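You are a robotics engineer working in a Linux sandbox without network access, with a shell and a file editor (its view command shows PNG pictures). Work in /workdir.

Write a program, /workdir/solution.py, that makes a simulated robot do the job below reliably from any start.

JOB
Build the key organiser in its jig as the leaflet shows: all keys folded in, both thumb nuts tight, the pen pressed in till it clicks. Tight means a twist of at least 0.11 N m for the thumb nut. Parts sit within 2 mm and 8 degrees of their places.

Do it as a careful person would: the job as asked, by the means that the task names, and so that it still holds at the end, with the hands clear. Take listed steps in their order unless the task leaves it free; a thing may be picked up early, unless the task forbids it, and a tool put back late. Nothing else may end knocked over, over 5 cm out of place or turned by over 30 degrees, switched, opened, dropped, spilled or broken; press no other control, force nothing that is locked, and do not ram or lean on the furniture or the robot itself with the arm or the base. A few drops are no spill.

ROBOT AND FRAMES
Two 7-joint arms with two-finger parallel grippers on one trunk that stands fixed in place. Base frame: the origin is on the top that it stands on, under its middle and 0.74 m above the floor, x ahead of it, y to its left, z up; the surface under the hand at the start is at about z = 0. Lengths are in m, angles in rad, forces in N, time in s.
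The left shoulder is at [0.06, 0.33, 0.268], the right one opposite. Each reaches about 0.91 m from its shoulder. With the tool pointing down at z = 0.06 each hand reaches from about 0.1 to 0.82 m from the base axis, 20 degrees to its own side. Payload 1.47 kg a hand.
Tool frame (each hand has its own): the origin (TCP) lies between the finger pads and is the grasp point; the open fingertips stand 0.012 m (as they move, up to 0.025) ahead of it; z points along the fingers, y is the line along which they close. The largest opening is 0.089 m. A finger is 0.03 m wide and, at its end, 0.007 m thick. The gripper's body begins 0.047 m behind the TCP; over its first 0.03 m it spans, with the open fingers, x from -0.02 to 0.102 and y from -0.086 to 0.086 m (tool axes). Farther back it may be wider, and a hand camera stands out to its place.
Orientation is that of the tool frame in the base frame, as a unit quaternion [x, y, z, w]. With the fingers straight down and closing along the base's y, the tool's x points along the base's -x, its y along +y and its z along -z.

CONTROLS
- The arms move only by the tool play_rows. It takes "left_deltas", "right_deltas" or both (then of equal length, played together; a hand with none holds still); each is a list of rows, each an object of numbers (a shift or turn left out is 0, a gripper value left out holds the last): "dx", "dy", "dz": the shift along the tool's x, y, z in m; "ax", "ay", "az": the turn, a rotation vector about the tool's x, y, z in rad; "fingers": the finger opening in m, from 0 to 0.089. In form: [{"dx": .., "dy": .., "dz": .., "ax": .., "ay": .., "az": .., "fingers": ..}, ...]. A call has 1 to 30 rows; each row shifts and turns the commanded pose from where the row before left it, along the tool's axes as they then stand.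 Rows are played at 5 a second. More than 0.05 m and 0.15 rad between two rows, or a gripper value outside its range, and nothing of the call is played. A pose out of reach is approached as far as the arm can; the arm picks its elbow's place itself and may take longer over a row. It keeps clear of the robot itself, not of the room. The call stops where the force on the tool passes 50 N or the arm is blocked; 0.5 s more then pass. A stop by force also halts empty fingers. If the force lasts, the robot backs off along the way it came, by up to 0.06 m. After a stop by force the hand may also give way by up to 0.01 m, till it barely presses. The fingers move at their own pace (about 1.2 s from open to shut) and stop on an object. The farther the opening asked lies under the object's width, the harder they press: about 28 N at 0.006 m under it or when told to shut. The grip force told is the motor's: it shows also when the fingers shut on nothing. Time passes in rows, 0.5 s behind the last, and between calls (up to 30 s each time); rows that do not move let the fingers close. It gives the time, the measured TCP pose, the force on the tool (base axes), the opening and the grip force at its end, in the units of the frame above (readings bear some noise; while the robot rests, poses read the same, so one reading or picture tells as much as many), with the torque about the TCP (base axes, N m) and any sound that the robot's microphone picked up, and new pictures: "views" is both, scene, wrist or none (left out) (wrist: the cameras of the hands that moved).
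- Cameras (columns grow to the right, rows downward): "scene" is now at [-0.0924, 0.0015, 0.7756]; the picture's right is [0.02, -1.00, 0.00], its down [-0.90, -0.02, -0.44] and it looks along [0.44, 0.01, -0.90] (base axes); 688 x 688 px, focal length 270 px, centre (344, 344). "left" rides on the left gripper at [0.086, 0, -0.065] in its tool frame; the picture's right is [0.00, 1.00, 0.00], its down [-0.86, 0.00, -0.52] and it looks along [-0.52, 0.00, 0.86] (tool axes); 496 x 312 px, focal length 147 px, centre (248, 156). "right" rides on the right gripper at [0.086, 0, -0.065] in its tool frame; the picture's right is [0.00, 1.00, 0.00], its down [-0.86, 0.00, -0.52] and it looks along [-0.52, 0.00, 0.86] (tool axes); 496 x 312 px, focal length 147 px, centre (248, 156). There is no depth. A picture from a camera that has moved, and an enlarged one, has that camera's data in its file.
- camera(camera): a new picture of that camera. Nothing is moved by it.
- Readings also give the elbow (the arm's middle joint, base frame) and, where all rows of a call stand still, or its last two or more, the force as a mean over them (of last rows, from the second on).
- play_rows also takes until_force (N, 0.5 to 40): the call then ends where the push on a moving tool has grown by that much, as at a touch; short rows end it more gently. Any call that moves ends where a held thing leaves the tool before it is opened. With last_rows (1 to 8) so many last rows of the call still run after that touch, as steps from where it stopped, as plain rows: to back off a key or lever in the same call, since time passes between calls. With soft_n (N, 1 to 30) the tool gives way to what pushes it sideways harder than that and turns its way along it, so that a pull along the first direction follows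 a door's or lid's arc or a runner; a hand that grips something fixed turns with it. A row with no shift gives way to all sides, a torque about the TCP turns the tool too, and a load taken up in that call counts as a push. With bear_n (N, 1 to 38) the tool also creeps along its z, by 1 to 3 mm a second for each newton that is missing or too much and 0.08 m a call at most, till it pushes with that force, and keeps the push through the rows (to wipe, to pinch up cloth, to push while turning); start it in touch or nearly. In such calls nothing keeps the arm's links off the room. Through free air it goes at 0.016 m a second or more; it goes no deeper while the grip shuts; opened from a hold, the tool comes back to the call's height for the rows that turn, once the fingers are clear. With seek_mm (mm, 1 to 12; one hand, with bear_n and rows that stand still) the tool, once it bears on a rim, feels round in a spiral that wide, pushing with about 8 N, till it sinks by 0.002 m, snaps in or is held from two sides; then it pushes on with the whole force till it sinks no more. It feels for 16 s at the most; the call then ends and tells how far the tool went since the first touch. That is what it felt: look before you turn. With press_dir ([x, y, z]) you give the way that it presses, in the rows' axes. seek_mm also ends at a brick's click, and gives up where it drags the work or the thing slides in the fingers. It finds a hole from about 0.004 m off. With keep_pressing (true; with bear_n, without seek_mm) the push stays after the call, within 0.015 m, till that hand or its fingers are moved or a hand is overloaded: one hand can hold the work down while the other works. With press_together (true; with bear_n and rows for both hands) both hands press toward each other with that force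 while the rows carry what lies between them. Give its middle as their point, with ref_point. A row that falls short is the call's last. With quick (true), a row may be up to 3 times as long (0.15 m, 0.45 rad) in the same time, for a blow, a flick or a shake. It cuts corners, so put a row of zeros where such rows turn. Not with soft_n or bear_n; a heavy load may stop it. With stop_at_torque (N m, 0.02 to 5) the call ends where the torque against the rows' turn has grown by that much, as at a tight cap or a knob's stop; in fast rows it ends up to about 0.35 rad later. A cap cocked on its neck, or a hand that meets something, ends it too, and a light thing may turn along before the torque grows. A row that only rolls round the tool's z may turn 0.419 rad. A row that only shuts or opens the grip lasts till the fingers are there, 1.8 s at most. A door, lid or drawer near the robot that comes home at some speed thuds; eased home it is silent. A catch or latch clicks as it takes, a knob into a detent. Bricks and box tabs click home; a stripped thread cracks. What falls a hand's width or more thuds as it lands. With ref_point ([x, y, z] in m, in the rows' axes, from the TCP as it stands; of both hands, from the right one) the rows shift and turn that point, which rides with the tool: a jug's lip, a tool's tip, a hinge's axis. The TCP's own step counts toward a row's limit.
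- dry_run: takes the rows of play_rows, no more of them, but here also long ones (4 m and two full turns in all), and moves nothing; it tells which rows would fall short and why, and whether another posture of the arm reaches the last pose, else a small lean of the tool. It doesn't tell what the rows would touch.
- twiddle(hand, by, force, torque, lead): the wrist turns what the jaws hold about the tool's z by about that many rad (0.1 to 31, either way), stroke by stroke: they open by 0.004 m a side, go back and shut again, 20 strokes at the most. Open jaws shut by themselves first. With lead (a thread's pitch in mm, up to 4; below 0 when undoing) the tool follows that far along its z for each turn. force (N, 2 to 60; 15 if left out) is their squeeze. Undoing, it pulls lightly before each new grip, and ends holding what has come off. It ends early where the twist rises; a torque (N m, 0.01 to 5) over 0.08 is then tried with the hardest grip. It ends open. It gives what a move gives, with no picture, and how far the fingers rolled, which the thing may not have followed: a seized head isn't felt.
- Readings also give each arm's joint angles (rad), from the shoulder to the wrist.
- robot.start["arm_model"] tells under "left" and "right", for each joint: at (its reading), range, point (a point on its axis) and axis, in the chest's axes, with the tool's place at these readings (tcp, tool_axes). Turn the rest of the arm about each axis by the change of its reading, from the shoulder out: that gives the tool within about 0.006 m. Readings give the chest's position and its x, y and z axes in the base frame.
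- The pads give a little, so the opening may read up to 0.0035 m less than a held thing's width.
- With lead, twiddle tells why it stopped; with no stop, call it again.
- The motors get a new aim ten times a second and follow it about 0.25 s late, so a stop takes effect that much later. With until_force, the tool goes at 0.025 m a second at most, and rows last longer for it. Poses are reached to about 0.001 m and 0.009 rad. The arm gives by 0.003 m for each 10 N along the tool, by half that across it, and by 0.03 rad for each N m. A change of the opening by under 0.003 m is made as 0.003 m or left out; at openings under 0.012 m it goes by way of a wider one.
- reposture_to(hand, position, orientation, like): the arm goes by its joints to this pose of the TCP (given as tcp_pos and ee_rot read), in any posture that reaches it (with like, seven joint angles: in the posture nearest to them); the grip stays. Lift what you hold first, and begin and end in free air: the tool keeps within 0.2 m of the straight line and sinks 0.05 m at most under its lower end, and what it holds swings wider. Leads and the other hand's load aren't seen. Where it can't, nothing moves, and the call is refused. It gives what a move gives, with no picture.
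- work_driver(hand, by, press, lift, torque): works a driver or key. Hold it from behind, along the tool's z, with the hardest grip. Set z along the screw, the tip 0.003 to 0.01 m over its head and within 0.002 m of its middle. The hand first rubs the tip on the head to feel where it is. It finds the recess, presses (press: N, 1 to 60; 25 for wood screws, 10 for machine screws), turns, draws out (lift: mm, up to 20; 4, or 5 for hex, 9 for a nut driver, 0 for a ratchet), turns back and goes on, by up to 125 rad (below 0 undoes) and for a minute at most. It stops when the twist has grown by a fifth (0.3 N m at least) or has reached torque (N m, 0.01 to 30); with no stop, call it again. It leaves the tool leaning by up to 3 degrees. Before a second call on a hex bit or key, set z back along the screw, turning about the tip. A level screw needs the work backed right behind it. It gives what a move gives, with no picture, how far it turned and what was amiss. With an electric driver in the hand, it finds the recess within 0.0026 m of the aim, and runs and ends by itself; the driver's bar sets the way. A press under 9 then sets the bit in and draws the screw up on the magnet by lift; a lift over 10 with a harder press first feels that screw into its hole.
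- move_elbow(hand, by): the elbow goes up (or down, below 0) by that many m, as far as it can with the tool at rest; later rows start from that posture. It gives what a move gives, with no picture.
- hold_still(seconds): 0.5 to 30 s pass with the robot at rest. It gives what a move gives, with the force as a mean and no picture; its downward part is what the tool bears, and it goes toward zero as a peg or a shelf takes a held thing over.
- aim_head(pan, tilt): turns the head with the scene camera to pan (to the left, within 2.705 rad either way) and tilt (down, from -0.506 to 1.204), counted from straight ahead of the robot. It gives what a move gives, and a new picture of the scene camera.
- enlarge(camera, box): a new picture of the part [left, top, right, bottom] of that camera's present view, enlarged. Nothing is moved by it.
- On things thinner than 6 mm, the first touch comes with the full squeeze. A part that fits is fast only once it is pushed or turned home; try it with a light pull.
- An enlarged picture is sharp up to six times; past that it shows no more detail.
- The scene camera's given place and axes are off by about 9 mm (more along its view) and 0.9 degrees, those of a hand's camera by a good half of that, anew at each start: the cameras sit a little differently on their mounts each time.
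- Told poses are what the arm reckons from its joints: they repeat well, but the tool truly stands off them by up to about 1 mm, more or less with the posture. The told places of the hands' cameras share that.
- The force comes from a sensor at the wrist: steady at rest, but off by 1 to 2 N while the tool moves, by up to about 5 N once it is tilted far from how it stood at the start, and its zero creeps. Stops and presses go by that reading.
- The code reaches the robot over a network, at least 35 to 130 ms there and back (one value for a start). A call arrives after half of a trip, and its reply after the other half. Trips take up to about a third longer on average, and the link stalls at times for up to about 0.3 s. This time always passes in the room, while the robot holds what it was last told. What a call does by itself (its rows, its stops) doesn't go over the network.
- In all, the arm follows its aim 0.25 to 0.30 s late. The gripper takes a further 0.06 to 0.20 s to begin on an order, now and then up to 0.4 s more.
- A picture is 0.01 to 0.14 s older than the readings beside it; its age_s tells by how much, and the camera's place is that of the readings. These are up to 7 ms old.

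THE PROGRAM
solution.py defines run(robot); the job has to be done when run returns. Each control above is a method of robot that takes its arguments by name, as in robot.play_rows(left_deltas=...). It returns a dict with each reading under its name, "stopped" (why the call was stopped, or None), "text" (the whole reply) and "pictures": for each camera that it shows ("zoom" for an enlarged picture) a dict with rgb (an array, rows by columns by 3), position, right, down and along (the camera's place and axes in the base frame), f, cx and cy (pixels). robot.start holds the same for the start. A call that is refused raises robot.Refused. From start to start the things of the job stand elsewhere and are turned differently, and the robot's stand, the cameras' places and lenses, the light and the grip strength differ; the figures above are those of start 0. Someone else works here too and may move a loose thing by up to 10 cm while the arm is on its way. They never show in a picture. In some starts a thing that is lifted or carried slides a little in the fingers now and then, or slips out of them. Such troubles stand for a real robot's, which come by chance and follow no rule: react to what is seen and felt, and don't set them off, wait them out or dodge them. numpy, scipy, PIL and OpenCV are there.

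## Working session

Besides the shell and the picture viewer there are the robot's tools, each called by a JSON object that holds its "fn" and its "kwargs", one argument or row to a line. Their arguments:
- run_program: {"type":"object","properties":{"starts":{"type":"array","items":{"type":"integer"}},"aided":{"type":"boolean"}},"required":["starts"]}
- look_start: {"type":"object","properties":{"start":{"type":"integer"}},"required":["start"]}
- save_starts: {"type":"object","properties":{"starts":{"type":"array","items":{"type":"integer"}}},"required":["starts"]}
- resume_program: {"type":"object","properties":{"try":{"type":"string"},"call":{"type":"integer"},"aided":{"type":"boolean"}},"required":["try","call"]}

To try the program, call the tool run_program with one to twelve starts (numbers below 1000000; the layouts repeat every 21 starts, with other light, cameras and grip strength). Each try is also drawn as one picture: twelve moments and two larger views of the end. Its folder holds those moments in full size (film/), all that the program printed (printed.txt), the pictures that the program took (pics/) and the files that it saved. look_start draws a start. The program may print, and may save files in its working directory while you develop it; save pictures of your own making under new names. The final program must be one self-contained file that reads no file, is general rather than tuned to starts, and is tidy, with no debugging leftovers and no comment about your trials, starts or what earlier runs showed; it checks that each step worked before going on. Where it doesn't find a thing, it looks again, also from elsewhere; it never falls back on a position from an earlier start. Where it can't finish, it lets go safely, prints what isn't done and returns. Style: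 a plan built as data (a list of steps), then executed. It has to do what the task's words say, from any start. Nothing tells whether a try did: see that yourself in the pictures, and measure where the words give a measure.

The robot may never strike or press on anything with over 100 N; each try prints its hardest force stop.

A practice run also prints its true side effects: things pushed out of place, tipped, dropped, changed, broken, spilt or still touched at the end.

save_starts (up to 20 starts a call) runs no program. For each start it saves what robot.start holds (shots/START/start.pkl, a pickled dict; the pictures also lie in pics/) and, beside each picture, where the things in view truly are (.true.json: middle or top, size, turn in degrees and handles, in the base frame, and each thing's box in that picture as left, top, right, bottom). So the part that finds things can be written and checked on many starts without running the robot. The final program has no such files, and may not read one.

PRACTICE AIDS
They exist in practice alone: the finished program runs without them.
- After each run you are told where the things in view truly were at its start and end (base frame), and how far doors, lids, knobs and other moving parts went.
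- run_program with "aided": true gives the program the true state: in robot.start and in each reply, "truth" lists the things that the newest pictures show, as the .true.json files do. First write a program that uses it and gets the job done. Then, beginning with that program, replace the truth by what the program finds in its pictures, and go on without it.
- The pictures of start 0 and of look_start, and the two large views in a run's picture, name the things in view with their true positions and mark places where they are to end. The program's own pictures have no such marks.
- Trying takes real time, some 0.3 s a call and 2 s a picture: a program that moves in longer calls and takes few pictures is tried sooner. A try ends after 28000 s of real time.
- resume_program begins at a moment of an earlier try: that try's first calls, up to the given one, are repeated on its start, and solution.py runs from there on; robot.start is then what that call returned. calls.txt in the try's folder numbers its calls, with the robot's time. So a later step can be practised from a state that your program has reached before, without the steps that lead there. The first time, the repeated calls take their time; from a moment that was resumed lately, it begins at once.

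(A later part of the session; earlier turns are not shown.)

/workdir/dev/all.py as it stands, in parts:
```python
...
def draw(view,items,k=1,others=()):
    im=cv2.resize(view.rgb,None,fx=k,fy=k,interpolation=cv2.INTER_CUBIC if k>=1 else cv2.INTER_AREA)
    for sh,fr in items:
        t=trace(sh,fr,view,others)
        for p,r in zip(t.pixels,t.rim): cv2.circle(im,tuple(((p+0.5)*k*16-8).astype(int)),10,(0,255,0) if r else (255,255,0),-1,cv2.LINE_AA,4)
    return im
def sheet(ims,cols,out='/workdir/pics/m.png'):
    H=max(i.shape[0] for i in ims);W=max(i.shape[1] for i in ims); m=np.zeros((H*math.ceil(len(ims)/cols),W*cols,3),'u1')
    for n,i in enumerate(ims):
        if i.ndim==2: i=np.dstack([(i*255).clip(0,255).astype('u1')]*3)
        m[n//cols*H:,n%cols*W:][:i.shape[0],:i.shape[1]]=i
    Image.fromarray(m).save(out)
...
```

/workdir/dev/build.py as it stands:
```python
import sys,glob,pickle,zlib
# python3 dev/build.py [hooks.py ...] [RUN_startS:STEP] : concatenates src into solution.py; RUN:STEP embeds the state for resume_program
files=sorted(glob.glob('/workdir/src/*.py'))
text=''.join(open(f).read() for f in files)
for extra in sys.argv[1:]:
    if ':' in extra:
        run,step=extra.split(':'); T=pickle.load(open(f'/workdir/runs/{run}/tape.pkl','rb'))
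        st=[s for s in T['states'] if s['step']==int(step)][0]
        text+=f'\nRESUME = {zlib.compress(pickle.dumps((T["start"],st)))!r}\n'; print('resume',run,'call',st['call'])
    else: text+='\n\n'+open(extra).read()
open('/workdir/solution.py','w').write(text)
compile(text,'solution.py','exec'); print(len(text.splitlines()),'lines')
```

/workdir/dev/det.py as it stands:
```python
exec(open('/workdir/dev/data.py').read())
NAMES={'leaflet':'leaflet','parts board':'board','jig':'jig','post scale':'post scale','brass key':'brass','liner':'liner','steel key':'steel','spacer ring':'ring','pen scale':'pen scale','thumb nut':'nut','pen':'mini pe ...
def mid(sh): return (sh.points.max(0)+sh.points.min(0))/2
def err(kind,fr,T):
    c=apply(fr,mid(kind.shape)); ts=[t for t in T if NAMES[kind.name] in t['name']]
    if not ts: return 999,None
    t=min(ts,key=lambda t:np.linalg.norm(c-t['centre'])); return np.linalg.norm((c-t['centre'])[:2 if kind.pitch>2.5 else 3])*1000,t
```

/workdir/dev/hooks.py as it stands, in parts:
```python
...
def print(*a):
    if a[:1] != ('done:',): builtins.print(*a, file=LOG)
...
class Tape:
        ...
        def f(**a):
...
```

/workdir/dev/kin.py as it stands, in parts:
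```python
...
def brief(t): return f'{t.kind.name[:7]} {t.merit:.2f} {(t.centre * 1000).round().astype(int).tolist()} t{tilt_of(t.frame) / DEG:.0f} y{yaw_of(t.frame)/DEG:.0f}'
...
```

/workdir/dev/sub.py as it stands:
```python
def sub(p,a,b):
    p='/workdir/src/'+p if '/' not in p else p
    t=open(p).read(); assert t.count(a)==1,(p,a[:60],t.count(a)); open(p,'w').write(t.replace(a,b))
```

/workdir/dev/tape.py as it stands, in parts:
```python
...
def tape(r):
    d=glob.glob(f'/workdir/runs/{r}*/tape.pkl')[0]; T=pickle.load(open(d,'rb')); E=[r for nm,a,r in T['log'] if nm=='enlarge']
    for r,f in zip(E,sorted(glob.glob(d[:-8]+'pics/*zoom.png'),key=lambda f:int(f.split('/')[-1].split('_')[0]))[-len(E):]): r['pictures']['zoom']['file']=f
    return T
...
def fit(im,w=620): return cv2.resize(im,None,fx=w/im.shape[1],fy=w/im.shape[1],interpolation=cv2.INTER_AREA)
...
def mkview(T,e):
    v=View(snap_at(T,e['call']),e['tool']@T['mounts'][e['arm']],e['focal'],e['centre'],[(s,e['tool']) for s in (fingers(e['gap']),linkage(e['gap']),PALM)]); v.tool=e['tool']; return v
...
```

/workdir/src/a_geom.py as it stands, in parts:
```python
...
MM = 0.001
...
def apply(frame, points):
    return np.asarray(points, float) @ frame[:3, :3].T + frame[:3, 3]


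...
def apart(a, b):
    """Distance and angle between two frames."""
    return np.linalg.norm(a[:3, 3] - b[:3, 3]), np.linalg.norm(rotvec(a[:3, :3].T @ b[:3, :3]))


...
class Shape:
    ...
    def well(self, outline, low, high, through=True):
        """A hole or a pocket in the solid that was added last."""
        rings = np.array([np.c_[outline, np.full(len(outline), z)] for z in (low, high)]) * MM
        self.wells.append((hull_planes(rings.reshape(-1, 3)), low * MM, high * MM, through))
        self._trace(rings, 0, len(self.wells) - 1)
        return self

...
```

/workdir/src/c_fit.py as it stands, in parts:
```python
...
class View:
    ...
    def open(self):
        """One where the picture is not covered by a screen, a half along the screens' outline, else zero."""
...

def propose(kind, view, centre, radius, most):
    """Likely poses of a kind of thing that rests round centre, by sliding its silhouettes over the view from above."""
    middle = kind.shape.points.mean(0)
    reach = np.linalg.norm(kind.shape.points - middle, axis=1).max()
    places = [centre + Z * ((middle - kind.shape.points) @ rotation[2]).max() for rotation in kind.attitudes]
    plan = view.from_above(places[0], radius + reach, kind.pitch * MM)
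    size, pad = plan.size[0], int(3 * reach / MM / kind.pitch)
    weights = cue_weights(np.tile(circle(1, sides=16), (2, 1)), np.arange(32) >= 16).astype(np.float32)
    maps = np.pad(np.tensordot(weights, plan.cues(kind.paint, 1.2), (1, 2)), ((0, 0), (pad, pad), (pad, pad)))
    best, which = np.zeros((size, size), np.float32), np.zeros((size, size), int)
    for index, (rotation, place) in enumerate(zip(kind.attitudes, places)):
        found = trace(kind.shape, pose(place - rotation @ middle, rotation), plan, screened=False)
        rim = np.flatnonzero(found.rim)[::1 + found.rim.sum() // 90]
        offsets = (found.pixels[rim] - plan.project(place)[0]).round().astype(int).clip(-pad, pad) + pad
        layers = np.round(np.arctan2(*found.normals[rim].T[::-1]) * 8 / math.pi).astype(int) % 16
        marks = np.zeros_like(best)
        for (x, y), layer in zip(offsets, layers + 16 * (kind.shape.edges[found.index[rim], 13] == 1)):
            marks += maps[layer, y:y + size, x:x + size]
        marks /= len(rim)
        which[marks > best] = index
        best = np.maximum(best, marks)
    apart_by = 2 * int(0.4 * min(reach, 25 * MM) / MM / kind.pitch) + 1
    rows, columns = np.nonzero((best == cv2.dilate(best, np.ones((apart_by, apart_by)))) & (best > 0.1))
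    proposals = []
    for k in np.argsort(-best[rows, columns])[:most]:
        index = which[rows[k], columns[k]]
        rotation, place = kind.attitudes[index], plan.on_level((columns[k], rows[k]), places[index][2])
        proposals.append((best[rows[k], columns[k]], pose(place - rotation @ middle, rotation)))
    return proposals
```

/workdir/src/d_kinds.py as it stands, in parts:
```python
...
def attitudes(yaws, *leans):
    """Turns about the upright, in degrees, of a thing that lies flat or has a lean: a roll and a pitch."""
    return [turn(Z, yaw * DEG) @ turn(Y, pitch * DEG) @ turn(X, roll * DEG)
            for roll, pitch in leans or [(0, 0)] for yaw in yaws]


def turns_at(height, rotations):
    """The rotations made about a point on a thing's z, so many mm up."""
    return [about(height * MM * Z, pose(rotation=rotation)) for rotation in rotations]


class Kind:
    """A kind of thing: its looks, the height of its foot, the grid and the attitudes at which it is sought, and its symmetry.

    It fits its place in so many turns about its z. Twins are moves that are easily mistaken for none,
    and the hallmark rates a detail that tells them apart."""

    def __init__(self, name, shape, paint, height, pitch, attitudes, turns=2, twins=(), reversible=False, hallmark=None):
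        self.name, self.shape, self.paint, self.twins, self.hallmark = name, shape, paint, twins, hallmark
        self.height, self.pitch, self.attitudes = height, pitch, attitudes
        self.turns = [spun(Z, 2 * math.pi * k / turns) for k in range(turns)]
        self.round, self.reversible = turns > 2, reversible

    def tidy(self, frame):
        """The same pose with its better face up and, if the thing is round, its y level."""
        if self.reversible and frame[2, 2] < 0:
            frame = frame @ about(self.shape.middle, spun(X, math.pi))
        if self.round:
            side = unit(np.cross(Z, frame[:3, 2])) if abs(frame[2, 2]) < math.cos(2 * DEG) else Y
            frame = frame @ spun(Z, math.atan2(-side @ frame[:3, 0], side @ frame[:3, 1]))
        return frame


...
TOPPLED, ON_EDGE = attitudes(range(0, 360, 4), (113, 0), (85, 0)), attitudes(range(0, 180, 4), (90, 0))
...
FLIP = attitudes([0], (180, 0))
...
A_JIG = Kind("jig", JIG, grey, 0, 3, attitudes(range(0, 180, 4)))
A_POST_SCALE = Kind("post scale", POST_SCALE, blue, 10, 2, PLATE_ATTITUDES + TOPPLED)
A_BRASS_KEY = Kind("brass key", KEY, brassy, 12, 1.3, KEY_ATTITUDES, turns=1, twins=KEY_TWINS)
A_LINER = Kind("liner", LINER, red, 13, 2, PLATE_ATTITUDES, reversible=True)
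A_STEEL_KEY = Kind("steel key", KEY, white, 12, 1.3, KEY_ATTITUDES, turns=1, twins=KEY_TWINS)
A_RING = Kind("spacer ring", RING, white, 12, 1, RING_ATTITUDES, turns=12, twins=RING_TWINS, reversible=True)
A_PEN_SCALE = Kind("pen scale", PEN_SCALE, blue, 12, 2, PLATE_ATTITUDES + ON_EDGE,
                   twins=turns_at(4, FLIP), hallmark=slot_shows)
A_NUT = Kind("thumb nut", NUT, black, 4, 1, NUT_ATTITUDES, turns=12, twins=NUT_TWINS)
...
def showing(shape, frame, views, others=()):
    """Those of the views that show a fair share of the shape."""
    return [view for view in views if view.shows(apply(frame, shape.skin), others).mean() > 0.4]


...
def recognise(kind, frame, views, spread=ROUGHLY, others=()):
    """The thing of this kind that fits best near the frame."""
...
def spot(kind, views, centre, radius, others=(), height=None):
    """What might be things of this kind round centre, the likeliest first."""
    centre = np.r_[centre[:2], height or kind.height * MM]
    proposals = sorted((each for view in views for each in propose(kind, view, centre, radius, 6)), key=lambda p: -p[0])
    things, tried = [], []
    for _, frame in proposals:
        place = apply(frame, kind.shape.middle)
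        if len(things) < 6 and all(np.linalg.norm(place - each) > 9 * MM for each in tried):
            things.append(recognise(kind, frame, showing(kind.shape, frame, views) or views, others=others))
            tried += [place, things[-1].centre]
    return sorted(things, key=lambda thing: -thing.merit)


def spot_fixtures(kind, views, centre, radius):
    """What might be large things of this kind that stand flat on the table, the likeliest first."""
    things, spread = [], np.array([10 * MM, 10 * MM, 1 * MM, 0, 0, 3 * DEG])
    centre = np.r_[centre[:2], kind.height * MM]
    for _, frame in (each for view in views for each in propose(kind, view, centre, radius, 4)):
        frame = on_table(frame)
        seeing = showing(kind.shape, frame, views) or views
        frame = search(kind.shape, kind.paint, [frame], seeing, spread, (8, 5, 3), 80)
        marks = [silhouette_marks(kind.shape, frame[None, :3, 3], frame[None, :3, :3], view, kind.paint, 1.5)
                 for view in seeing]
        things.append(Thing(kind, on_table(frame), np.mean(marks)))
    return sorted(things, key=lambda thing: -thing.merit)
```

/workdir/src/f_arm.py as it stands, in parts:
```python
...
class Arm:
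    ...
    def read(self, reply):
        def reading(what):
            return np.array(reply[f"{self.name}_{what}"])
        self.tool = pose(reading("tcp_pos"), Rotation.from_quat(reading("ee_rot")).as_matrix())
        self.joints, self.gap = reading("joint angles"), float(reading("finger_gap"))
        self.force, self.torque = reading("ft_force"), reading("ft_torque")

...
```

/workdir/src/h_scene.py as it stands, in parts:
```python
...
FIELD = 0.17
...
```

```bash
cd /workdir; export OMP_NUM_THREADS=1; cat > /tmp/t2.py <<'EOF'
exec(open('/workdir/dev/kin.py').read())
T=tape('025_start5')
V=[v for v in T['views'] if v['why']=='views_of']
print([(v['call'],v['arm'],(v['tool'][:3,3]*1000).round().tolist()) for v in V])
ims=[]
for a in range(4,min(len(V),10),2):
    views=[mkview(T,e) for e in V[a:a+2]]
    c=np.mean([e['tool'][:3,3] for e in V[a:a+2]],0)
    t=time.time(); found=spot(A_POST_SCALE,views,c,FIELD); print(c,[brief(f) for f in found[:3]],round(time.time()-t,1))
    if a==4: ims+= [fit(draw(v,[(f.shape,f.frame) for f in found[:1]])) for v in views]
sheet(ims,2)
EOF
python3 /tmp/t2.py
```

```text
[(20, 'left', [256.0, 171.0, 235.0]), (24, 'left', [266.0, 188.0, 235.0]), (28, 'right', [254.0, -353.0, 235.0]), (32, 'right', [265.0, -370.0, 235.0]), (81, 'right', [154.0, 158.0, 235.0]), (86, 'left', [145.0, 140.0, 235.0]), (90, 'left', [259.0, 170.0, 235.0]), (96, 'right', [259.0, 190.0, 235.0]), (100, 'right', [200.0, 109.0, 235.0]), (104, 'right', [205.0, 90.0, 235.0]), (108, 'left', [210.0, 299.0, 235.0]), (113, 'left', [200.0, 289.0, 235.0]), (118, 'left', [371.0, 94.0, 235.0]), (124, 'right', [388.0, 104.0, 235.0]), (128, 'right', [205.0, -92.0, 235.0]), (133, 'left', [195.0, -110.0, 235.0]), (137, 'left', [380.0, 288.0, 235.0]), (141, 'left', [380.0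, 308.0, 235.0]), (145, 'right', [389.0, -97.0, 235.0]), (150, 'left', [371.0, -106.0, 235.0]), (154, 'right', [210.0, -301.0, 235.0]), (159, 'right', [200.0, -291.0, 235.0]), (183, 'right', [335.0, -323.0, 235.0]), (187, 'right', [325.0, -340.0, 235.0]), (191, 'left', [259.0, 170.0, 235.0]), (196, 'right', [259.0, 190.0, 235.0]), (200, 'right', [386.0, -292.0, 235.0]), (204, 'right', [375.0, -310.0, 235.0]), (209, 'left', [211.0, -301.0, 235.0]), (214, 'right', [200.0, -292.0, 235.0]), (219, 'right', [380.0, -492.0, 235.0]), (223, 'right', [380.0, -511.0, 235.0]), (243, 'right', [337.0, -370.0, 235.0]), (247, 'right', [327.0, -353.0, 235.0]), (251, 'left', [270.0, 180.0, 235.0]), (256, 'right', [250.0, 180.0, 235.0]), (273, 'right', [134.0, 159.0, 235.0]), (278, 'right', [134.0, 142.0, 235.0]), (283, 'right', [264.0, 172.0, 235.0]), (287, 'right', [254.0, 189.0, 235.0]), (292, 'right', [195.0, 107.0, 235.0]), (297, 'right', [205.0, 90.0, 235.0]), (302, 'right', [208.0, 293.0, 235.0]), (307, 'left', [205.0, 308.0, 235.0]), (312, 'right', [390.0, 93.0, 236.0]), (316, 'right', [371.0, 104.0, 235.0]), (320, 'right', [195.0, -93.0, 235.0]), (325, 'left', [206.0, -109.0, 235.0]), (329, 'left', [389.0, 292.0, 235.0]), (333, 'left', [376.0, 307.0, 235.0]), (337, 'left', [389.0, -95.0, 236.0]), (341, 'left', [371.0, -106.0, 236.0]), (345, 'right', [210.0, -302.0, 235.0]), (350, 'right', [200.0, -292.0, 235.0]), (355, 'right', [375.0, -293.0, 235.0]), (359, 'right', [385.0, -310.0, 235.0]), (380, 'right', [331.0, -371.0, 235.0]), (384, 'right', [331.0, -352.0, 235.0]), (388, 'left', [259.0, 170.0, 235.0]), (393, 'right', [260.0, 189.0, 235.0]), (397, 'right', [386.0, -292.0, 235.0]), (401, 'right', [376.0, -310.0, 235.0]), (406, 'left', [211.0, -301.0, 236.0]), (411, 'right', [200.0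, -291.0, 235.0]), (416, 'right', [380.0, -492.0, 235.0]), (420, 'right', [380.0, -512.0, 235.0])]
[0.149 0.149 0.235] ['post sc 1.99 [112, 154, 10] t112 y-106', 'post sc 1.19 [129, 152, 35] t0 y74', 'post sc 1.17 [129, 152, 33] t0 y74'] 3.0
[0.259 0.18  0.235] ['post sc 1.14 [132, 162, 33] t0 y74', 'post sc 1.04 [137, 154, 39] t32 y83', 'post sc 0.77 [131, 178, 15] t0 y71'] 3.5
[0.202 0.1   0.235] ['post sc 1.50 [133, 147, 16] t162 y74', 'post sc 0.95 [121, 145, 24] t0 y79', 'post sc 0.48 [278, 180, 30] t0 y91'] 2.9
```

```bash
cd /workdir; export OMP_NUM_THREADS=1; cat > /tmp/e.py <<'EOF'
exec(open('/workdir/dev/sub.py').read())
sub('c_fit.py','''def propose(kind, view, centre, radius, most):''','''def propose(kind, rotations, view, centre, radius, most):''')
sub('c_fit.py','''.max() for rotation in kind.attitudes]''','''.max() for rotation in rotations]''')
sub('c_fit.py','''enumerate(zip(kind.attitudes, places))''','''enumerate(zip(rotations, places))''')
sub('c_fit.py','''rotation, place = kind.attitudes[index], plan''','''rotation, place = rotations[index], plan''')
sub('d_kinds.py','''    It fits its place in so many turns about its z. Twins are moves that are easily mistaken for none,
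    and the hallmark rates a detail that tells them apart."""

    def __init__(self, name, shape, paint, height, pitch, attitudes, turns=2, twins=(), reversible=False, hallmark=None):
        self.name, self.shape, self.paint, self.twins, self.hallmark = name, shape, paint, twins, hallmark
        self.height, self.pitch, self.attitudes = height, pitch, attitudes
''','''    It fits its place in so many turns about its z. Twins are moves that are easily mistaken for none,
    and the hallmark rates a detail that tells them apart. Fallen attitudes are tried where the others fit nothing well."""

    def __init__(self, name, shape, paint, height, pitch, attitudes,
                 turns=2, twins=(), reversible=False, hallmark=None, fallen=()):
        self.name, self.shape, self.paint, self.twins, self.hallmark = name, shape, paint, twins, hallmark
        self.height, self.pitch, self.attitudes, self.fallen = height, pitch, attitudes, fallen
''')
sub('d_kinds.py','''PLATE_ATTITUDES + TOPPLED)''','''PLATE_ATTITUDES, fallen=TOPPLED)''')
sub('d_kinds.py','''PLATE_ATTITUDES + ON_EDGE,
                   twins=turns_at(4, FLIP), hallmark=slot_shows)''','''PLATE_ATTITUDES,
                   twins=turns_at(4, FLIP), hallmark=slot_shows, fallen=ON_EDGE)''')
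sub('d_kinds.py','''    proposals = sorted((each for view in views for each in propose(kind, view, centre, radius, 6)), key=lambda p: -p[0])
    things, tried = [], []
    for _, frame in proposals:
        place = apply(frame, kind.shape.middle)
        if len(things) < 6 and all(np.linalg.norm(place - each) > 9 * MM for each in tried):
            things.append(recognise(kind, frame, showing(kind.shape, frame, views) or views, others=others))
            tried += [place, things[-1].centre]
    return sorted''','''    things = []
    for rotations in (kind.attitudes, kind.fallen):
        if not rotations or any(thing.merit > 2.1 for thing in things):
            break
        proposals, tried = [each for view in views for each in propose(kind, rotations, view, centre, radius, 6)], []
        for _, frame in sorted(proposals, key=lambda each: -each[0]):
            place = apply(frame, kind.shape.middle)
            if len(tried) < 12 and all(np.linalg.norm(place - each) > 9 * MM for each in tried):
                things.append(recognise(kind, frame, showing(kind.shape, frame, views) or views, others=others))
                tried += [place, things[-1].centre]
    return sorted''')
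sub('d_kinds.py','''propose(kind, view, centre, radius, 4)''','''propose(kind, kind.attitudes, view, centre, radius, 4)''')
EOF
python3 /tmp/e.py; (python3 dev/t_all.py "post scale,pen scale,brass key" > /tmp/a.txt 2>&1 &  python3 dev/t_all.py "steel key,spacer ring,liner" > /tmp/b.txt 2>&1; wait); cat /tmp/a.txt /tmp/b.txt
```

```text
post scale 12 median [0.2  0.47 0.22 0.34 2.26]
pen scale 12 median [0.44 0.4  0.6  0.07 2.6 ]
  brass key 2 true 34 0.014 got 2.15 [-34.    0.7   4.8] 0 []
  brass key 9 true 8 0.018 got 1.47 [ 1.5 28.4  5.2] 95 [np.float64(1.47)]
  brass key 11 true 14 0.021 got 1.38 [-1.4 -0.2 -0. ] 20 [np.float64(1.25)]
  brass key 12 true 0 0.017 got 1.55 [ 0.6 -0.1  0.5] 0 []
  brass key 14 true 0 0.017 got 1.56 [ 1.6 -0.4  1.6] 0 []
  brass key 14 true 0 0.017 got 1.58 [-0.   0.2  0.8] 0 []
  brass key 19 true 0 0.017 got 1.27 [ 2.8 -1.5  2.3] 90 []
brass key 24 median [0.34 0.55 1.66 0.03 2.12]
steel key 24 median [0.39 0.63 1.54 0.02 2.43]
  spacer ring 6 true 0 0.018 got 2.23 [-0.6 -0.5  0. ] 26 []
  spacer ring 12 true 0 0.018 got 1.5 [-0.9 -0.9 -3.4] 48 []
spacer ring 23 median [0.37 0.27 1.23 0.01 2.42]
liner 12 median [0.35 0.23 0.41 0.04 2.5 ]
```

```bash
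cd /workdir; python3 dev/build.py dev/hooks.py; df -h /workdir | tail -1
```

```text
2346 lines
/dev/vda        252G  2.6G   79G   4% /
```

{"fn": "run_program", "kwargs": {
  "starts": [0,1,2,4,5,7,8,9,10,11,12,13],
  "aided": true
}}

```text
start 0: the simulator could not run this start; take another

start 1: the program ran to its end; ended at 978 s after 450 calls; force stops 0; side effects: none; picture: runs/026_start1/film.png
truly, at the start (base frame, m): key jig middle [0.39, -0.212, 0.009], turned -97.0 degrees; post scale middle [0.354, 0.142, 0.023], turned 146.0 degrees; brass door key middle [0.325, 0.081, 0.017], turned -101.0 degrees; brass door key middle [0.28, 0.09, 0.017], turned -101.0 degrees; steel door key middle [0.32, -0.423, 0.017], turned -88.0 degrees; steel door key middle [0.275, -0.424, 0.017], turned -88.0 degrees; liner plate middle [0.368, 0.044, 0.017], turned -101.0 degrees; spacer ring middle [0.31, 0.007, 0.018], turned -101.0 degrees; spacer ring middle [0.266, 0.015, 0.018], turned -101.0 degrees; pen scale middle [0.42, -0.448, 0.02], turned -88.0 degrees; thumb nut middle [0.254, -0.372, 0.014], turned -93.0 degrees; mini pen middle [0.254, -0.555, 0.003], turned 0.0 degrees; key organiser leaflet middle [0.586, -0.209, 0.133], turned -91.0 degrees; key organiser parts board middle [0.349, 0.048, 0.009], turned -101.0 degrees
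truly, at the end (base frame, m): key jig middle [0.39, -0.212, 0.009], turned -97.0 degrees; post scale middle [0.39, -0.212, 0.029], turned 83.0 degrees; brass door key middle [0.393, -0.181, 0.021], turned -97.0 degrees; brass door key middle [0.386, -0.243, 0.021], turned 83.0 degrees; steel door key middle [0.393, -0.181, 0.025], turned -97.0 degrees; liner plate middle [0.39, -0.212, 0.023], turned -97.0 degrees; spacer ring middle [0.395, -0.166, 0.028], turned -110.0 degrees; pen scale middle [0.389, -0.212, 0.034], turned -97.0 degrees; mini pen middle [0.257, -0.117, 0.003], turned -119.0 degrees; key organiser parts board middle [0.349, 0.048, 0.009], turned -101.0 degrees; key organiser leaflet middle [0.586, -0.209, 0.133], turned -91.0 degrees; key organiser parts board middle [0.35, -0.45, 0.008], turned -88.0 degrees
END NOT DONE: press the pen in till it clicks

start 2: the program ran to its end; ended at 222 s after 156 calls; force stops 0; side effects: none; picture: runs/026_start2/film.png
truly, at the start (base frame, m): key jig middle [0.235, 0.142, 0.009], turned -55.0 degrees; post scale middle [0.257, 0.342, 0.028], turned 91.0 degrees; brass door key middle [0.267, 0.379, 0.014], turned -97.0 degrees; brass door key middle [0.233, 0.38, 0.017], turned -89.0 degrees; steel door key middle [0.282, -0.199, 0.017], turned -90.0 degrees; steel door key middle [0.237, -0.199, 0.017], turned -90.0 degrees; liner plate middle [0.328, 0.353, 0.017], turned -89.0 degrees; spacer ring middle [0.235, 0.304, 0.018], turned -89.0 degrees; pen scale middle [0.382, -0.226, 0.02], turned -90.0 degrees; thumb nut middle [0.198, -0.219, 0.008], turned 70.0 degrees; thumb nut middle [0.389, -0.133, 0.008], turned -100.0 degrees; mini pen middle [0.295, -0.277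, 0.011], turned -111.0 degrees; key organiser leaflet middle [0.537, 0.062, 0.133], turned -89.0 degrees; key organiser parts board middle [0.309, 0.353, 0.009], turned -89.0 degrees; key organiser parts board middle [0.312, -0.226, 0.008], turned -90.0 degrees
truly, at the end (base frame, m): key jig middle [0.235, 0.142, 0.009], turned -55.0 degrees; post scale middle [0.235, 0.142, 0.029], turned 126.0 degrees; brass door key middle [0.267, 0.379, 0.014], turned -97.0 degrees; brass door key middle [0.233, 0.38, 0.017], turned -89.0 degrees; liner plate middle [0.328, 0.353, 0.017], turned -89.0 degrees; spacer ring middle [0.235, 0.304, 0.018], turned -89.0 degrees; pen scale middle [0.382, -0.226, 0.02], turned -90.0 degrees; thumb nut middle [0.389, -0.133, 0.008], turned -100.0 degrees; key organiser parts board middle [0.309, 0.353, 0.009], turned -89.0 degrees; key organiser leaflet middle [0.537, 0.062, 0.133], turned -89.0 degrees
END NOT DONE: press the pen in till it clicks

start 4: the program ran to its end; ended at 1248 s after 611 calls; force stops 0; side effects: none; picture: runs/026_start4/film.png
truly, at the start (base frame, m): key jig middle [0.283, 0.108, 0.009], turned -19.0 degrees; post scale middle [0.416, 0.357, 0.027], turned 178.0 degrees; brass door key middle [0.28, 0.358, 0.017], turned -90.0 degrees; brass door key middle [0.235, 0.358, 0.017], turned -90.0 degrees; steel door key middle [0.28, -0.182, 0.017], turned -90.0 degrees; steel door key middle [0.235, -0.182, 0.017], turned -90.0 degrees; liner plate middle [0.33, 0.33, 0.017], turned -90.0 degrees; spacer ring middle [0.28, 0.282, 0.018], turned -90.0 degrees; spacer ring middle [0.235, 0.282, 0.018], turned -90.0 degrees; pen scale middle [0.38, -0.21, 0.02], turned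 -90.0 degrees; thumb nut middle [0.267, -0.294, 0.014], turned -37.0 degrees; thumb nut middle [0.197, -0.24, 0.008], turned -16.0 degrees; mini pen middle [0.425, -0.22, 0.003], turned 85.0 degrees; key organiser leaflet middle [0.541, 0.088, 0.133], turned -91.0 degrees; key organiser parts board middle [0.31, -0.21, 0.008], turned -90.0 degrees; key organiser parts board middle [0.31, 0.33, 0.009], turned -90.0 degrees
truly, at the end (base frame, m): key jig middle [0.283, 0.11, 0.009], turned -20.0 degrees; post scale middle [0.283, 0.111, 0.029], turned 160.0 degrees; brass door key middle [0.254, 0.122, 0.021], turned -18.0 degrees; brass door key middle [0.313, 0.1, 0.021], turned 159.0 degrees; steel door key middle [0.253, 0.121, 0.025], turned -20.0 degrees; steel door key middle [0.313, 0.101, 0.025], turned 160.0 degrees; liner plate middle [0.283, 0.111, 0.023], turned 160.0 degrees; spacer ring middle [0.239, 0.127, 0.028], turned -109.0 degrees; spacer ring middle [0.327, 0.094, 0.028], turned -109.0 degrees; pen scale middle [0.283, 0.11, 0.034], turned -20.0 degrees; thumb nut middle [0.327, 0.095, 0.044], turned -2.0 degrees; thumb nut middle [0.239, 0.127, 0.044], turned -29.0 degrees; mini pen middle [0.284, 0.11, 0.04], turned 160.0 degrees; key organiser leaflet middle [0.541, 0.088, 0.133], turned -91.0 degrees; key organiser parts board middle [0.31, 0.33, 0.009], turned -90.0 degrees; key organiser parts board middle [0.308, -0.21, 0.008], turned -90.0 degrees
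END  #608 bore 30 {} [284.7 111.5  70.4] [ -5.6 -11.7  30. ] None

start 5: the program ran to its end; ended at 965 s after 436 calls; force stops 0; side effects: none; picture: runs/026_start5/film.png
truly, at the start (base frame, m): key jig middle [0.198, -0.065, 0.009], turned -56.0 degrees; post scale middle [0.15, 0.149, 0.023], turned 77.0 degrees; brass door key middle [0.23, 0.208, 0.017], turned -90.0 degrees; brass door key middle [0.185, 0.208, 0.017], turned -90.0 degrees; steel door key middle [0.23, -0.332, 0.017], turned -90.0 degrees; steel door key middle [0.185, -0.332, 0.017], turned -90.0 degrees; liner plate middle [0.28, 0.18, 0.017], turned -90.0 degrees; spacer ring middle [0.23, 0.132, 0.018], turned -90.0 degrees; spacer ring middle [0.179, 0.135, 0.016], turned -98.0 degrees; pen scale middle [0.33, -0.36, 0.02], turned -90.0 degrees; thumb nut middle [0.146, -0.382, 0.008], turned -129.0 degrees; thumb nut middle [0.26, -0.438, 0.014], turned -117.0 degrees; mini pen middle [0.28, -0.359, 0.015], turned -90.0 degrees; key organiser leaflet middle [0.51, -0.037, 0.133], turned -88.0 degrees; key organiser parts board middle [0.26, 0.18, 0.009], turned -90.0 degrees; key organiser parts board middle [0.26, -0.36, 0.008], turned -90.0 degrees
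truly, at the end (base frame, m): key jig middle [0.198, -0.065, 0.009], turned -56.0 degrees; post scale middle [0.199, -0.065, 0.029], turned 124.0 degrees; brass door key middle [0.216, -0.091, 0.021], turned 124.0 degrees; steel door key middle [0.217, -0.091, 0.025], turned 124.0 degrees; liner plate middle [0.199, -0.065, 0.023], turned 124.0 degrees; spacer ring middle [0.172, -0.026, 0.028], turned -117.0 degrees; pen scale middle [0.199, -0.066, 0.034], turned -57.0 degrees; thumb nut middle [0.172, -0.026, 0.044], turned 37.0 degrees; thumb nut middle [0.225, -0.104, 0.044], turned -83.0 degrees; mini pen middle [0.198, -0.065, 0.04], turned -57.0 degrees; key organiser parts board middle [0.26, 0.18, 0.009], turned -90.0 degrees; key organiser leaflet middle [0.51, -0.037, 0.133], turned -88.0 degrees; key organiser parts board middle [0.26, -0.36, 0.008], turned -90.0 degrees
END  #432 bore 24 {'seek_mm': 3} [198.8 -66.7  64.2] [-1.  -0.7 -1.1] err [ 0.14 -0.81 -1.05] t0 y-57.0

start 7: the simulator could not run this start; take another

start 8: the program ran to its end; ended at 939 s after 424 calls; force stops 0; side effects: none; picture: runs/026_start8/film.png
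truly, at the start (base frame, m): key jig middle [0.28, 0.082, 0.009], turned 172.0 degrees; post scale middle [0.268, 0.346, 0.028], turned 10.0 degrees; brass door key middle [0.33, 0.308, 0.017], turned -90.0 degrees; brass door key middle [0.286, 0.306, 0.017], turned -90.0 degrees; steel door key middle [0.313, -0.209, 0.017], turned -121.0 degrees; steel door key middle [0.274, -0.186, 0.017], turned -121.0 degrees; liner plate middle [0.38, 0.28, 0.017], turned -90.0 degrees; spacer ring middle [0.33, 0.232, 0.018], turned -90.0 degrees; spacer ring middle [0.285, 0.232, 0.018], turned -90.0 degrees; pen scale middle [0.384, -0.285, 0.02], turned -121.0 degrees; thumb nut middle [0.299, -0.313, 0.014], turned 55.0 degrees; thumb nut middle [0.388, -0.167, 0.01], turned 145.0 degrees; mini pen middle [0.342, -0.258, 0.015], turned -121.0 degrees; key organiser parts board middle [0.36, 0.28, 0.009], turned -90.0 degrees; key organiser leaflet middle [0.577, -0.04, 0.133], turned -91.0 degrees; key organiser parts board middle [0.324, -0.249, 0.008], turned -121.0 degrees
truly, at the end (base frame, m): key jig middle [0.28, 0.082, 0.009], turned 171.0 degrees; post scale middle [0.281, 0.082, 0.029], turned -8.0 degrees; brass door key middle [0.311, 0.077, 0.021], turned 172.0 degrees; liner plate middle [0.281, 0.082, 0.023], turned 172.0 degrees; spacer ring middle [0.328, 0.075, 0.028], turned -98.0 degrees; pen scale middle [0.281, 0.082, 0.034], turned -8.0 degrees; thumb nut middle [0.234, 0.089, 0.044], turned 151.0 degrees; mini pen middle [0.28, 0.083, 0.04], turned -9.0 degrees; key organiser parts board middle [0.36, 0.28, 0.009], turned -90.0 degrees; key organiser leaflet middle [0.577, -0.04, 0.133], turned -91.0 degrees; key organiser parts board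 middle [0.324, -0.249, 0.008], turned -121.0 degrees
END  #420 bore 24 {'seek_mm': 3} [282.1  82.5  63.9] [-1.3  0.2  3.7] err [ 1.22 -0.74 -0.85] t1 y-9.0

start 9: the program ran to its end; ended at 1070 s after 505 calls; force stops 0; side effects: none; picture: runs/026_start9/film.png
truly, at the start (base frame, m): key jig middle [0.222, 0.005, 0.009], turned 61.0 degrees; post scale middle [0.291, 0.412, 0.029], turned -89.0 degrees; brass door key middle [0.276, 0.364, 0.018], turned -89.0 degrees; brass door key middle [0.231, 0.364, 0.017], turned -89.0 degrees; steel door key middle [0.264, -0.19, 0.017], turned -84.0 degrees; steel door key middle [0.219, -0.195, 0.017], turned -84.0 degrees; liner plate middle [0.326, 0.337, 0.017], turned -89.0 degrees; spacer ring middle [0.277, 0.288, 0.018], turned -89.0 degrees; spacer ring middle [0.232, 0.288, 0.018], turned -89.0 degrees; pen scale middle [0.367, -0.208, 0.02], turned -84.0 degrees; thumb nut middle [0.421, -0.217, 0.006], turned 83.0 degrees; thumb nut middle [0.303, -0.283, 0.014], turned 49.0 degrees; mini pen middle [0.394, -0.299, 0.006], turned 179.0 degrees; key organiser leaflet middle [0.539, 0.058, 0.133], turned -87.0 degrees; key organiser parts board middle [0.297, -0.215, 0.008], turned -84.0 degrees; key organiser parts board middle [0.306, 0.337, 0.009], turned -89.0 degrees
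truly, at the end (base frame, m): key jig middle [0.222, 0.005, 0.009], turned 61.0 degrees; post scale middle [0.222, 0.004, 0.029], turned -119.0 degrees; brass door key middle [0.207, -0.023, 0.021], turned 60.0 degrees; brass door key middle [0.237, 0.032, 0.021], turned -120.0 degrees; steel door key middle [0.208, -0.023, 0.025], turned 61.0 degrees; steel door key middle [0.237, 0.032, 0.025], turned -119.0 degrees; liner plate middle [0.222, 0.004, 0.023], turned -119.0 degrees; spacer ring middle [0.2, -0.036, 0.028], turned -124.0 degrees; spacer ring middle [0.245, 0.046, 0.028], turned -150.0 degrees; pen scale middle [0.223, 0.005, 0.034], turned -120.0 degrees; thumb nut middle [0.245, 0.045, 0.044], turned 107.0 degrees; thumb nut middle [0.199, -0.037, 0.044], turned 72.0 degrees; mini pen middle [0.222, 0.004, 0.04], turned 60.0 degrees; key organiser parts board middle [0.297, -0.215, 0.008], turned -84.0 degrees; key organiser leaflet middle [0.539, 0.058, 0.133], turned -87.0 degrees; key organiser parts board middle [0.304, 0.337, 0.009], turned -89.0 degrees
END  #501 bore 24 {'seek_mm': 3} [221.7   2.7  63.1] [-0.8 -0.2  1. ] err [ 0.27 -0.64 -2.57] t0 y60.0

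start 10: the program ran to its end; ended at 682 s after 431 calls; force stops 0; side effects: none; picture: runs/026_start10/film.png
truly, at the start (base frame, m): key jig middle [0.365, 0.088, 0.009], turned 18.0 degrees; post scale middle [0.283, 0.255, 0.028], turned -132.0 degrees; brass door key middle [0.33, 0.308, 0.017], turned -90.0 degrees; brass door key middle [0.285, 0.307, 0.022], turned -91.0 degrees; steel door key middle [0.332, -0.244, 0.017], turned -90.0 degrees; steel door key middle [0.287, -0.245, 0.017], turned -90.0 degrees; liner plate middle [0.38, 0.28, 0.017], turned -90.0 degrees; spacer ring middle [0.33, 0.232, 0.018], turned -90.0 degrees; spacer ring middle [0.286, 0.231, 0.018], turned -88.0 degrees; pen scale middle [0.432, -0.272, 0.02], turned -90.0 degrees; thumb nut middle [0.386, -0.332, 0.014], turned 11.0 degrees; thumb nut middle [0.389, -0.191, 0.014], turned 47.0 degrees; mini pen middle [0.305, -0.324, 0.011], turned 125.0 degrees; key organiser parts board middle [0.36, 0.28, 0.009], turned -90.0 degrees; key organiser leaflet middle [0.6, 0.083, 0.133], turned -86.0 degrees; key organiser parts board middle [0.362, -0.272, 0.008], turned -90.0 degrees
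truly, at the end (base frame, m): key jig middle [0.365, 0.088, 0.009], turned 18.0 degrees; post scale middle [0.365, 0.088, 0.029], turned -162.0 degrees; brass door key middle [0.394, 0.097, 0.021], turned -163.0 degrees; brass door key middle [0.335, 0.079, 0.021], turned 18.0 degrees; steel door key middle [0.394, 0.098, 0.026], turned -163.0 degrees; steel door key middle [0.335, 0.079, 0.026], turned 18.0 degrees; liner plate middle [0.365, 0.088, 0.023], turned -163.0 degrees; spacer ring middle [0.409, 0.102, 0.028], turned -138.0 degrees; spacer ring middle [0.319, 0.079, 0.036], turned 179.0 degrees; pen scale middle [0.432, -0.272, 0.02], turned -90.0 degrees; thumb nut middle [0.386, -0.332, 0.014], turned 11.0 degrees; thumb nut middle [0.389, -0.191, 0.014], turned 47.0 degrees; mini pen middle [0.305, -0.324, 0.011], turned 125.0 degrees; key organiser parts board middle [0.36, 0.28, 0.009], turned -90.0 degrees; key organiser leaflet middle [0.6, 0.083, 0.133], turned -86.0 degrees; key organiser parts board middle [0.362, -0.272, 0.008], turned -90.0 degrees
END NOT DONE: press the pen in till it clicks

start 11: the program ran to its end; ended at 1144 s after 516 calls; force stops 0; side effects: none; picture: runs/026_start11/film.png
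truly, at the start (base frame, m): key jig middle [0.289, 0.09, 0.009], turned 57.0 degrees; post scale middle [0.193, 0.282, 0.032], turned -128.0 degrees; brass door key middle [0.23, 0.308, 0.017], turned -91.0 degrees; brass door key middle [0.185, 0.307, 0.021], turned -90.0 degrees; steel door key middle [0.222, -0.23, 0.017], turned -94.0 degrees; steel door key middle [0.177, -0.227, 0.017], turned -94.0 degrees; liner plate middle [0.28, 0.28, 0.017], turned -90.0 degrees; spacer ring middle [0.23, 0.232, 0.018], turned -90.0 degrees; spacer ring middle [0.185, 0.232, 0.018], turned -90.0 degrees; pen scale middle [0.32, -0.265, 0.02], turned -94.0 degrees; thumb nut middle [0.197, -0.174, 0.014], turned 48.0 degrees; thumb nut middle [0.256, -0.354, 0.008], turned 102.0 degrees; mini pen middle [0.281, -0.168, 0.008], turned 90.0 degrees; key organiser leaflet middle [0.495, 0.079, 0.133], turned -86.0 degrees; key organiser parts board middle [0.26, 0.28, 0.009], turned -90.0 degrees; key organiser parts board middle [0.25, -0.26, 0.008], turned -94.0 degrees
truly, at the end (base frame, m): key jig middle [0.289, 0.09, 0.009], turned 57.0 degrees; post scale middle [0.289, 0.09, 0.029], turned -123.0 degrees; liner plate middle [0.289, 0.091, 0.023], turned -123.0 degrees; pen scale middle [0.29, 0.091, 0.034], turned -123.0 degrees; thumb nut middle [0.264, 0.051, 0.044], turned 42.0 degrees; thumb nut middle [0.315, 0.13, 0.044], turned -122.0 degrees; mini pen middle [0.291, 0.092, 0.04], turned -122.0 degrees; key organiser leaflet middle [0.495, 0.079, 0.133], turned -86.0 degrees; key organiser parts board middle [0.26, 0.28, 0.009], turned -90.0 degrees; key organiser parts board middle [0.25, -0.259, 0.008], turned -94.0 degrees
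END   #516 play_rows says ['hardest press of base, trunk or arm so far: 68 N', 'stops so far: 1']

start 12: the program ran to its end; ended at 933 s after 445 calls; force stops 0; side effects: none; picture: runs/026_start12/film.png
truly, at the start (base frame, m): key jig middle [0.24, 0.117, 0.009], turned 81.0 degrees; post scale middle [0.247, 0.322, 0.035], turned -37.0 degrees; brass door key middle [0.28, 0.358, 0.017], turned -90.0 degrees; brass door key middle [0.235, 0.358, 0.017], turned -90.0 degrees; steel door key middle [0.272, -0.18, 0.017], turned -92.0 degrees; steel door key middle [0.227, -0.178, 0.017], turned -92.0 degrees; liner plate middle [0.33, 0.33, 0.017], turned -90.0 degrees; spacer ring middle [0.28, 0.281, 0.018], turned -93.0 degrees; spacer ring middle [0.235, 0.282, 0.018], turned -90.0 degrees; pen scale middle [0.371, -0.211, 0.02], turned -92.0 degrees; thumb nut middle [0.276, -0.285, 0.014], turned 27.0 degrees; thumb nut middle [0.359, -0.304, 0.008], turned 108.0 degrees; mini pen middle [0.323, -0.126, 0.011], turned -59.0 degrees; key organiser leaflet middle [0.559, 0.029, 0.133], turned -90.0 degrees; key organiser parts board middle [0.31, 0.33, 0.009], turned -90.0 degrees; key organiser parts board middle [0.301, -0.209, 0.008], turned -92.0 degrees
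truly, at the end (base frame, m): key jig middle [0.24, 0.117, 0.009], turned 81.0 degrees; post scale middle [0.24, 0.117, 0.029], turned 81.0 degrees; liner plate middle [0.24, 0.116, 0.023], turned -99.0 degrees; pen scale middle [0.24, 0.117, 0.034], turned -99.0 degrees; thumb nut middle [0.248, 0.163, 0.044], turned 98.0 degrees; thumb nut middle [0.232, 0.07, 0.044], turned 120.0 degrees; mini pen middle [0.24, 0.116, 0.04], turned 81.0 degrees; key organiser parts board middle [0.31, 0.33, 0.009], turned -90.0 degrees; key organiser parts board middle [0.301, -0.204, 0.008], turned -92.0 degrees; key organiser leaflet middle [0.559, 0.029, 0.133], turned -90.0 degrees
END  #441 bore 24 {'seek_mm': 3} [239.8 117.8  63.1] [-0.5  0.9  1.4] err [-0.47  1.96  3.4 ] t0 y-99.0

start 13: the simulator could not run this start; take another
```

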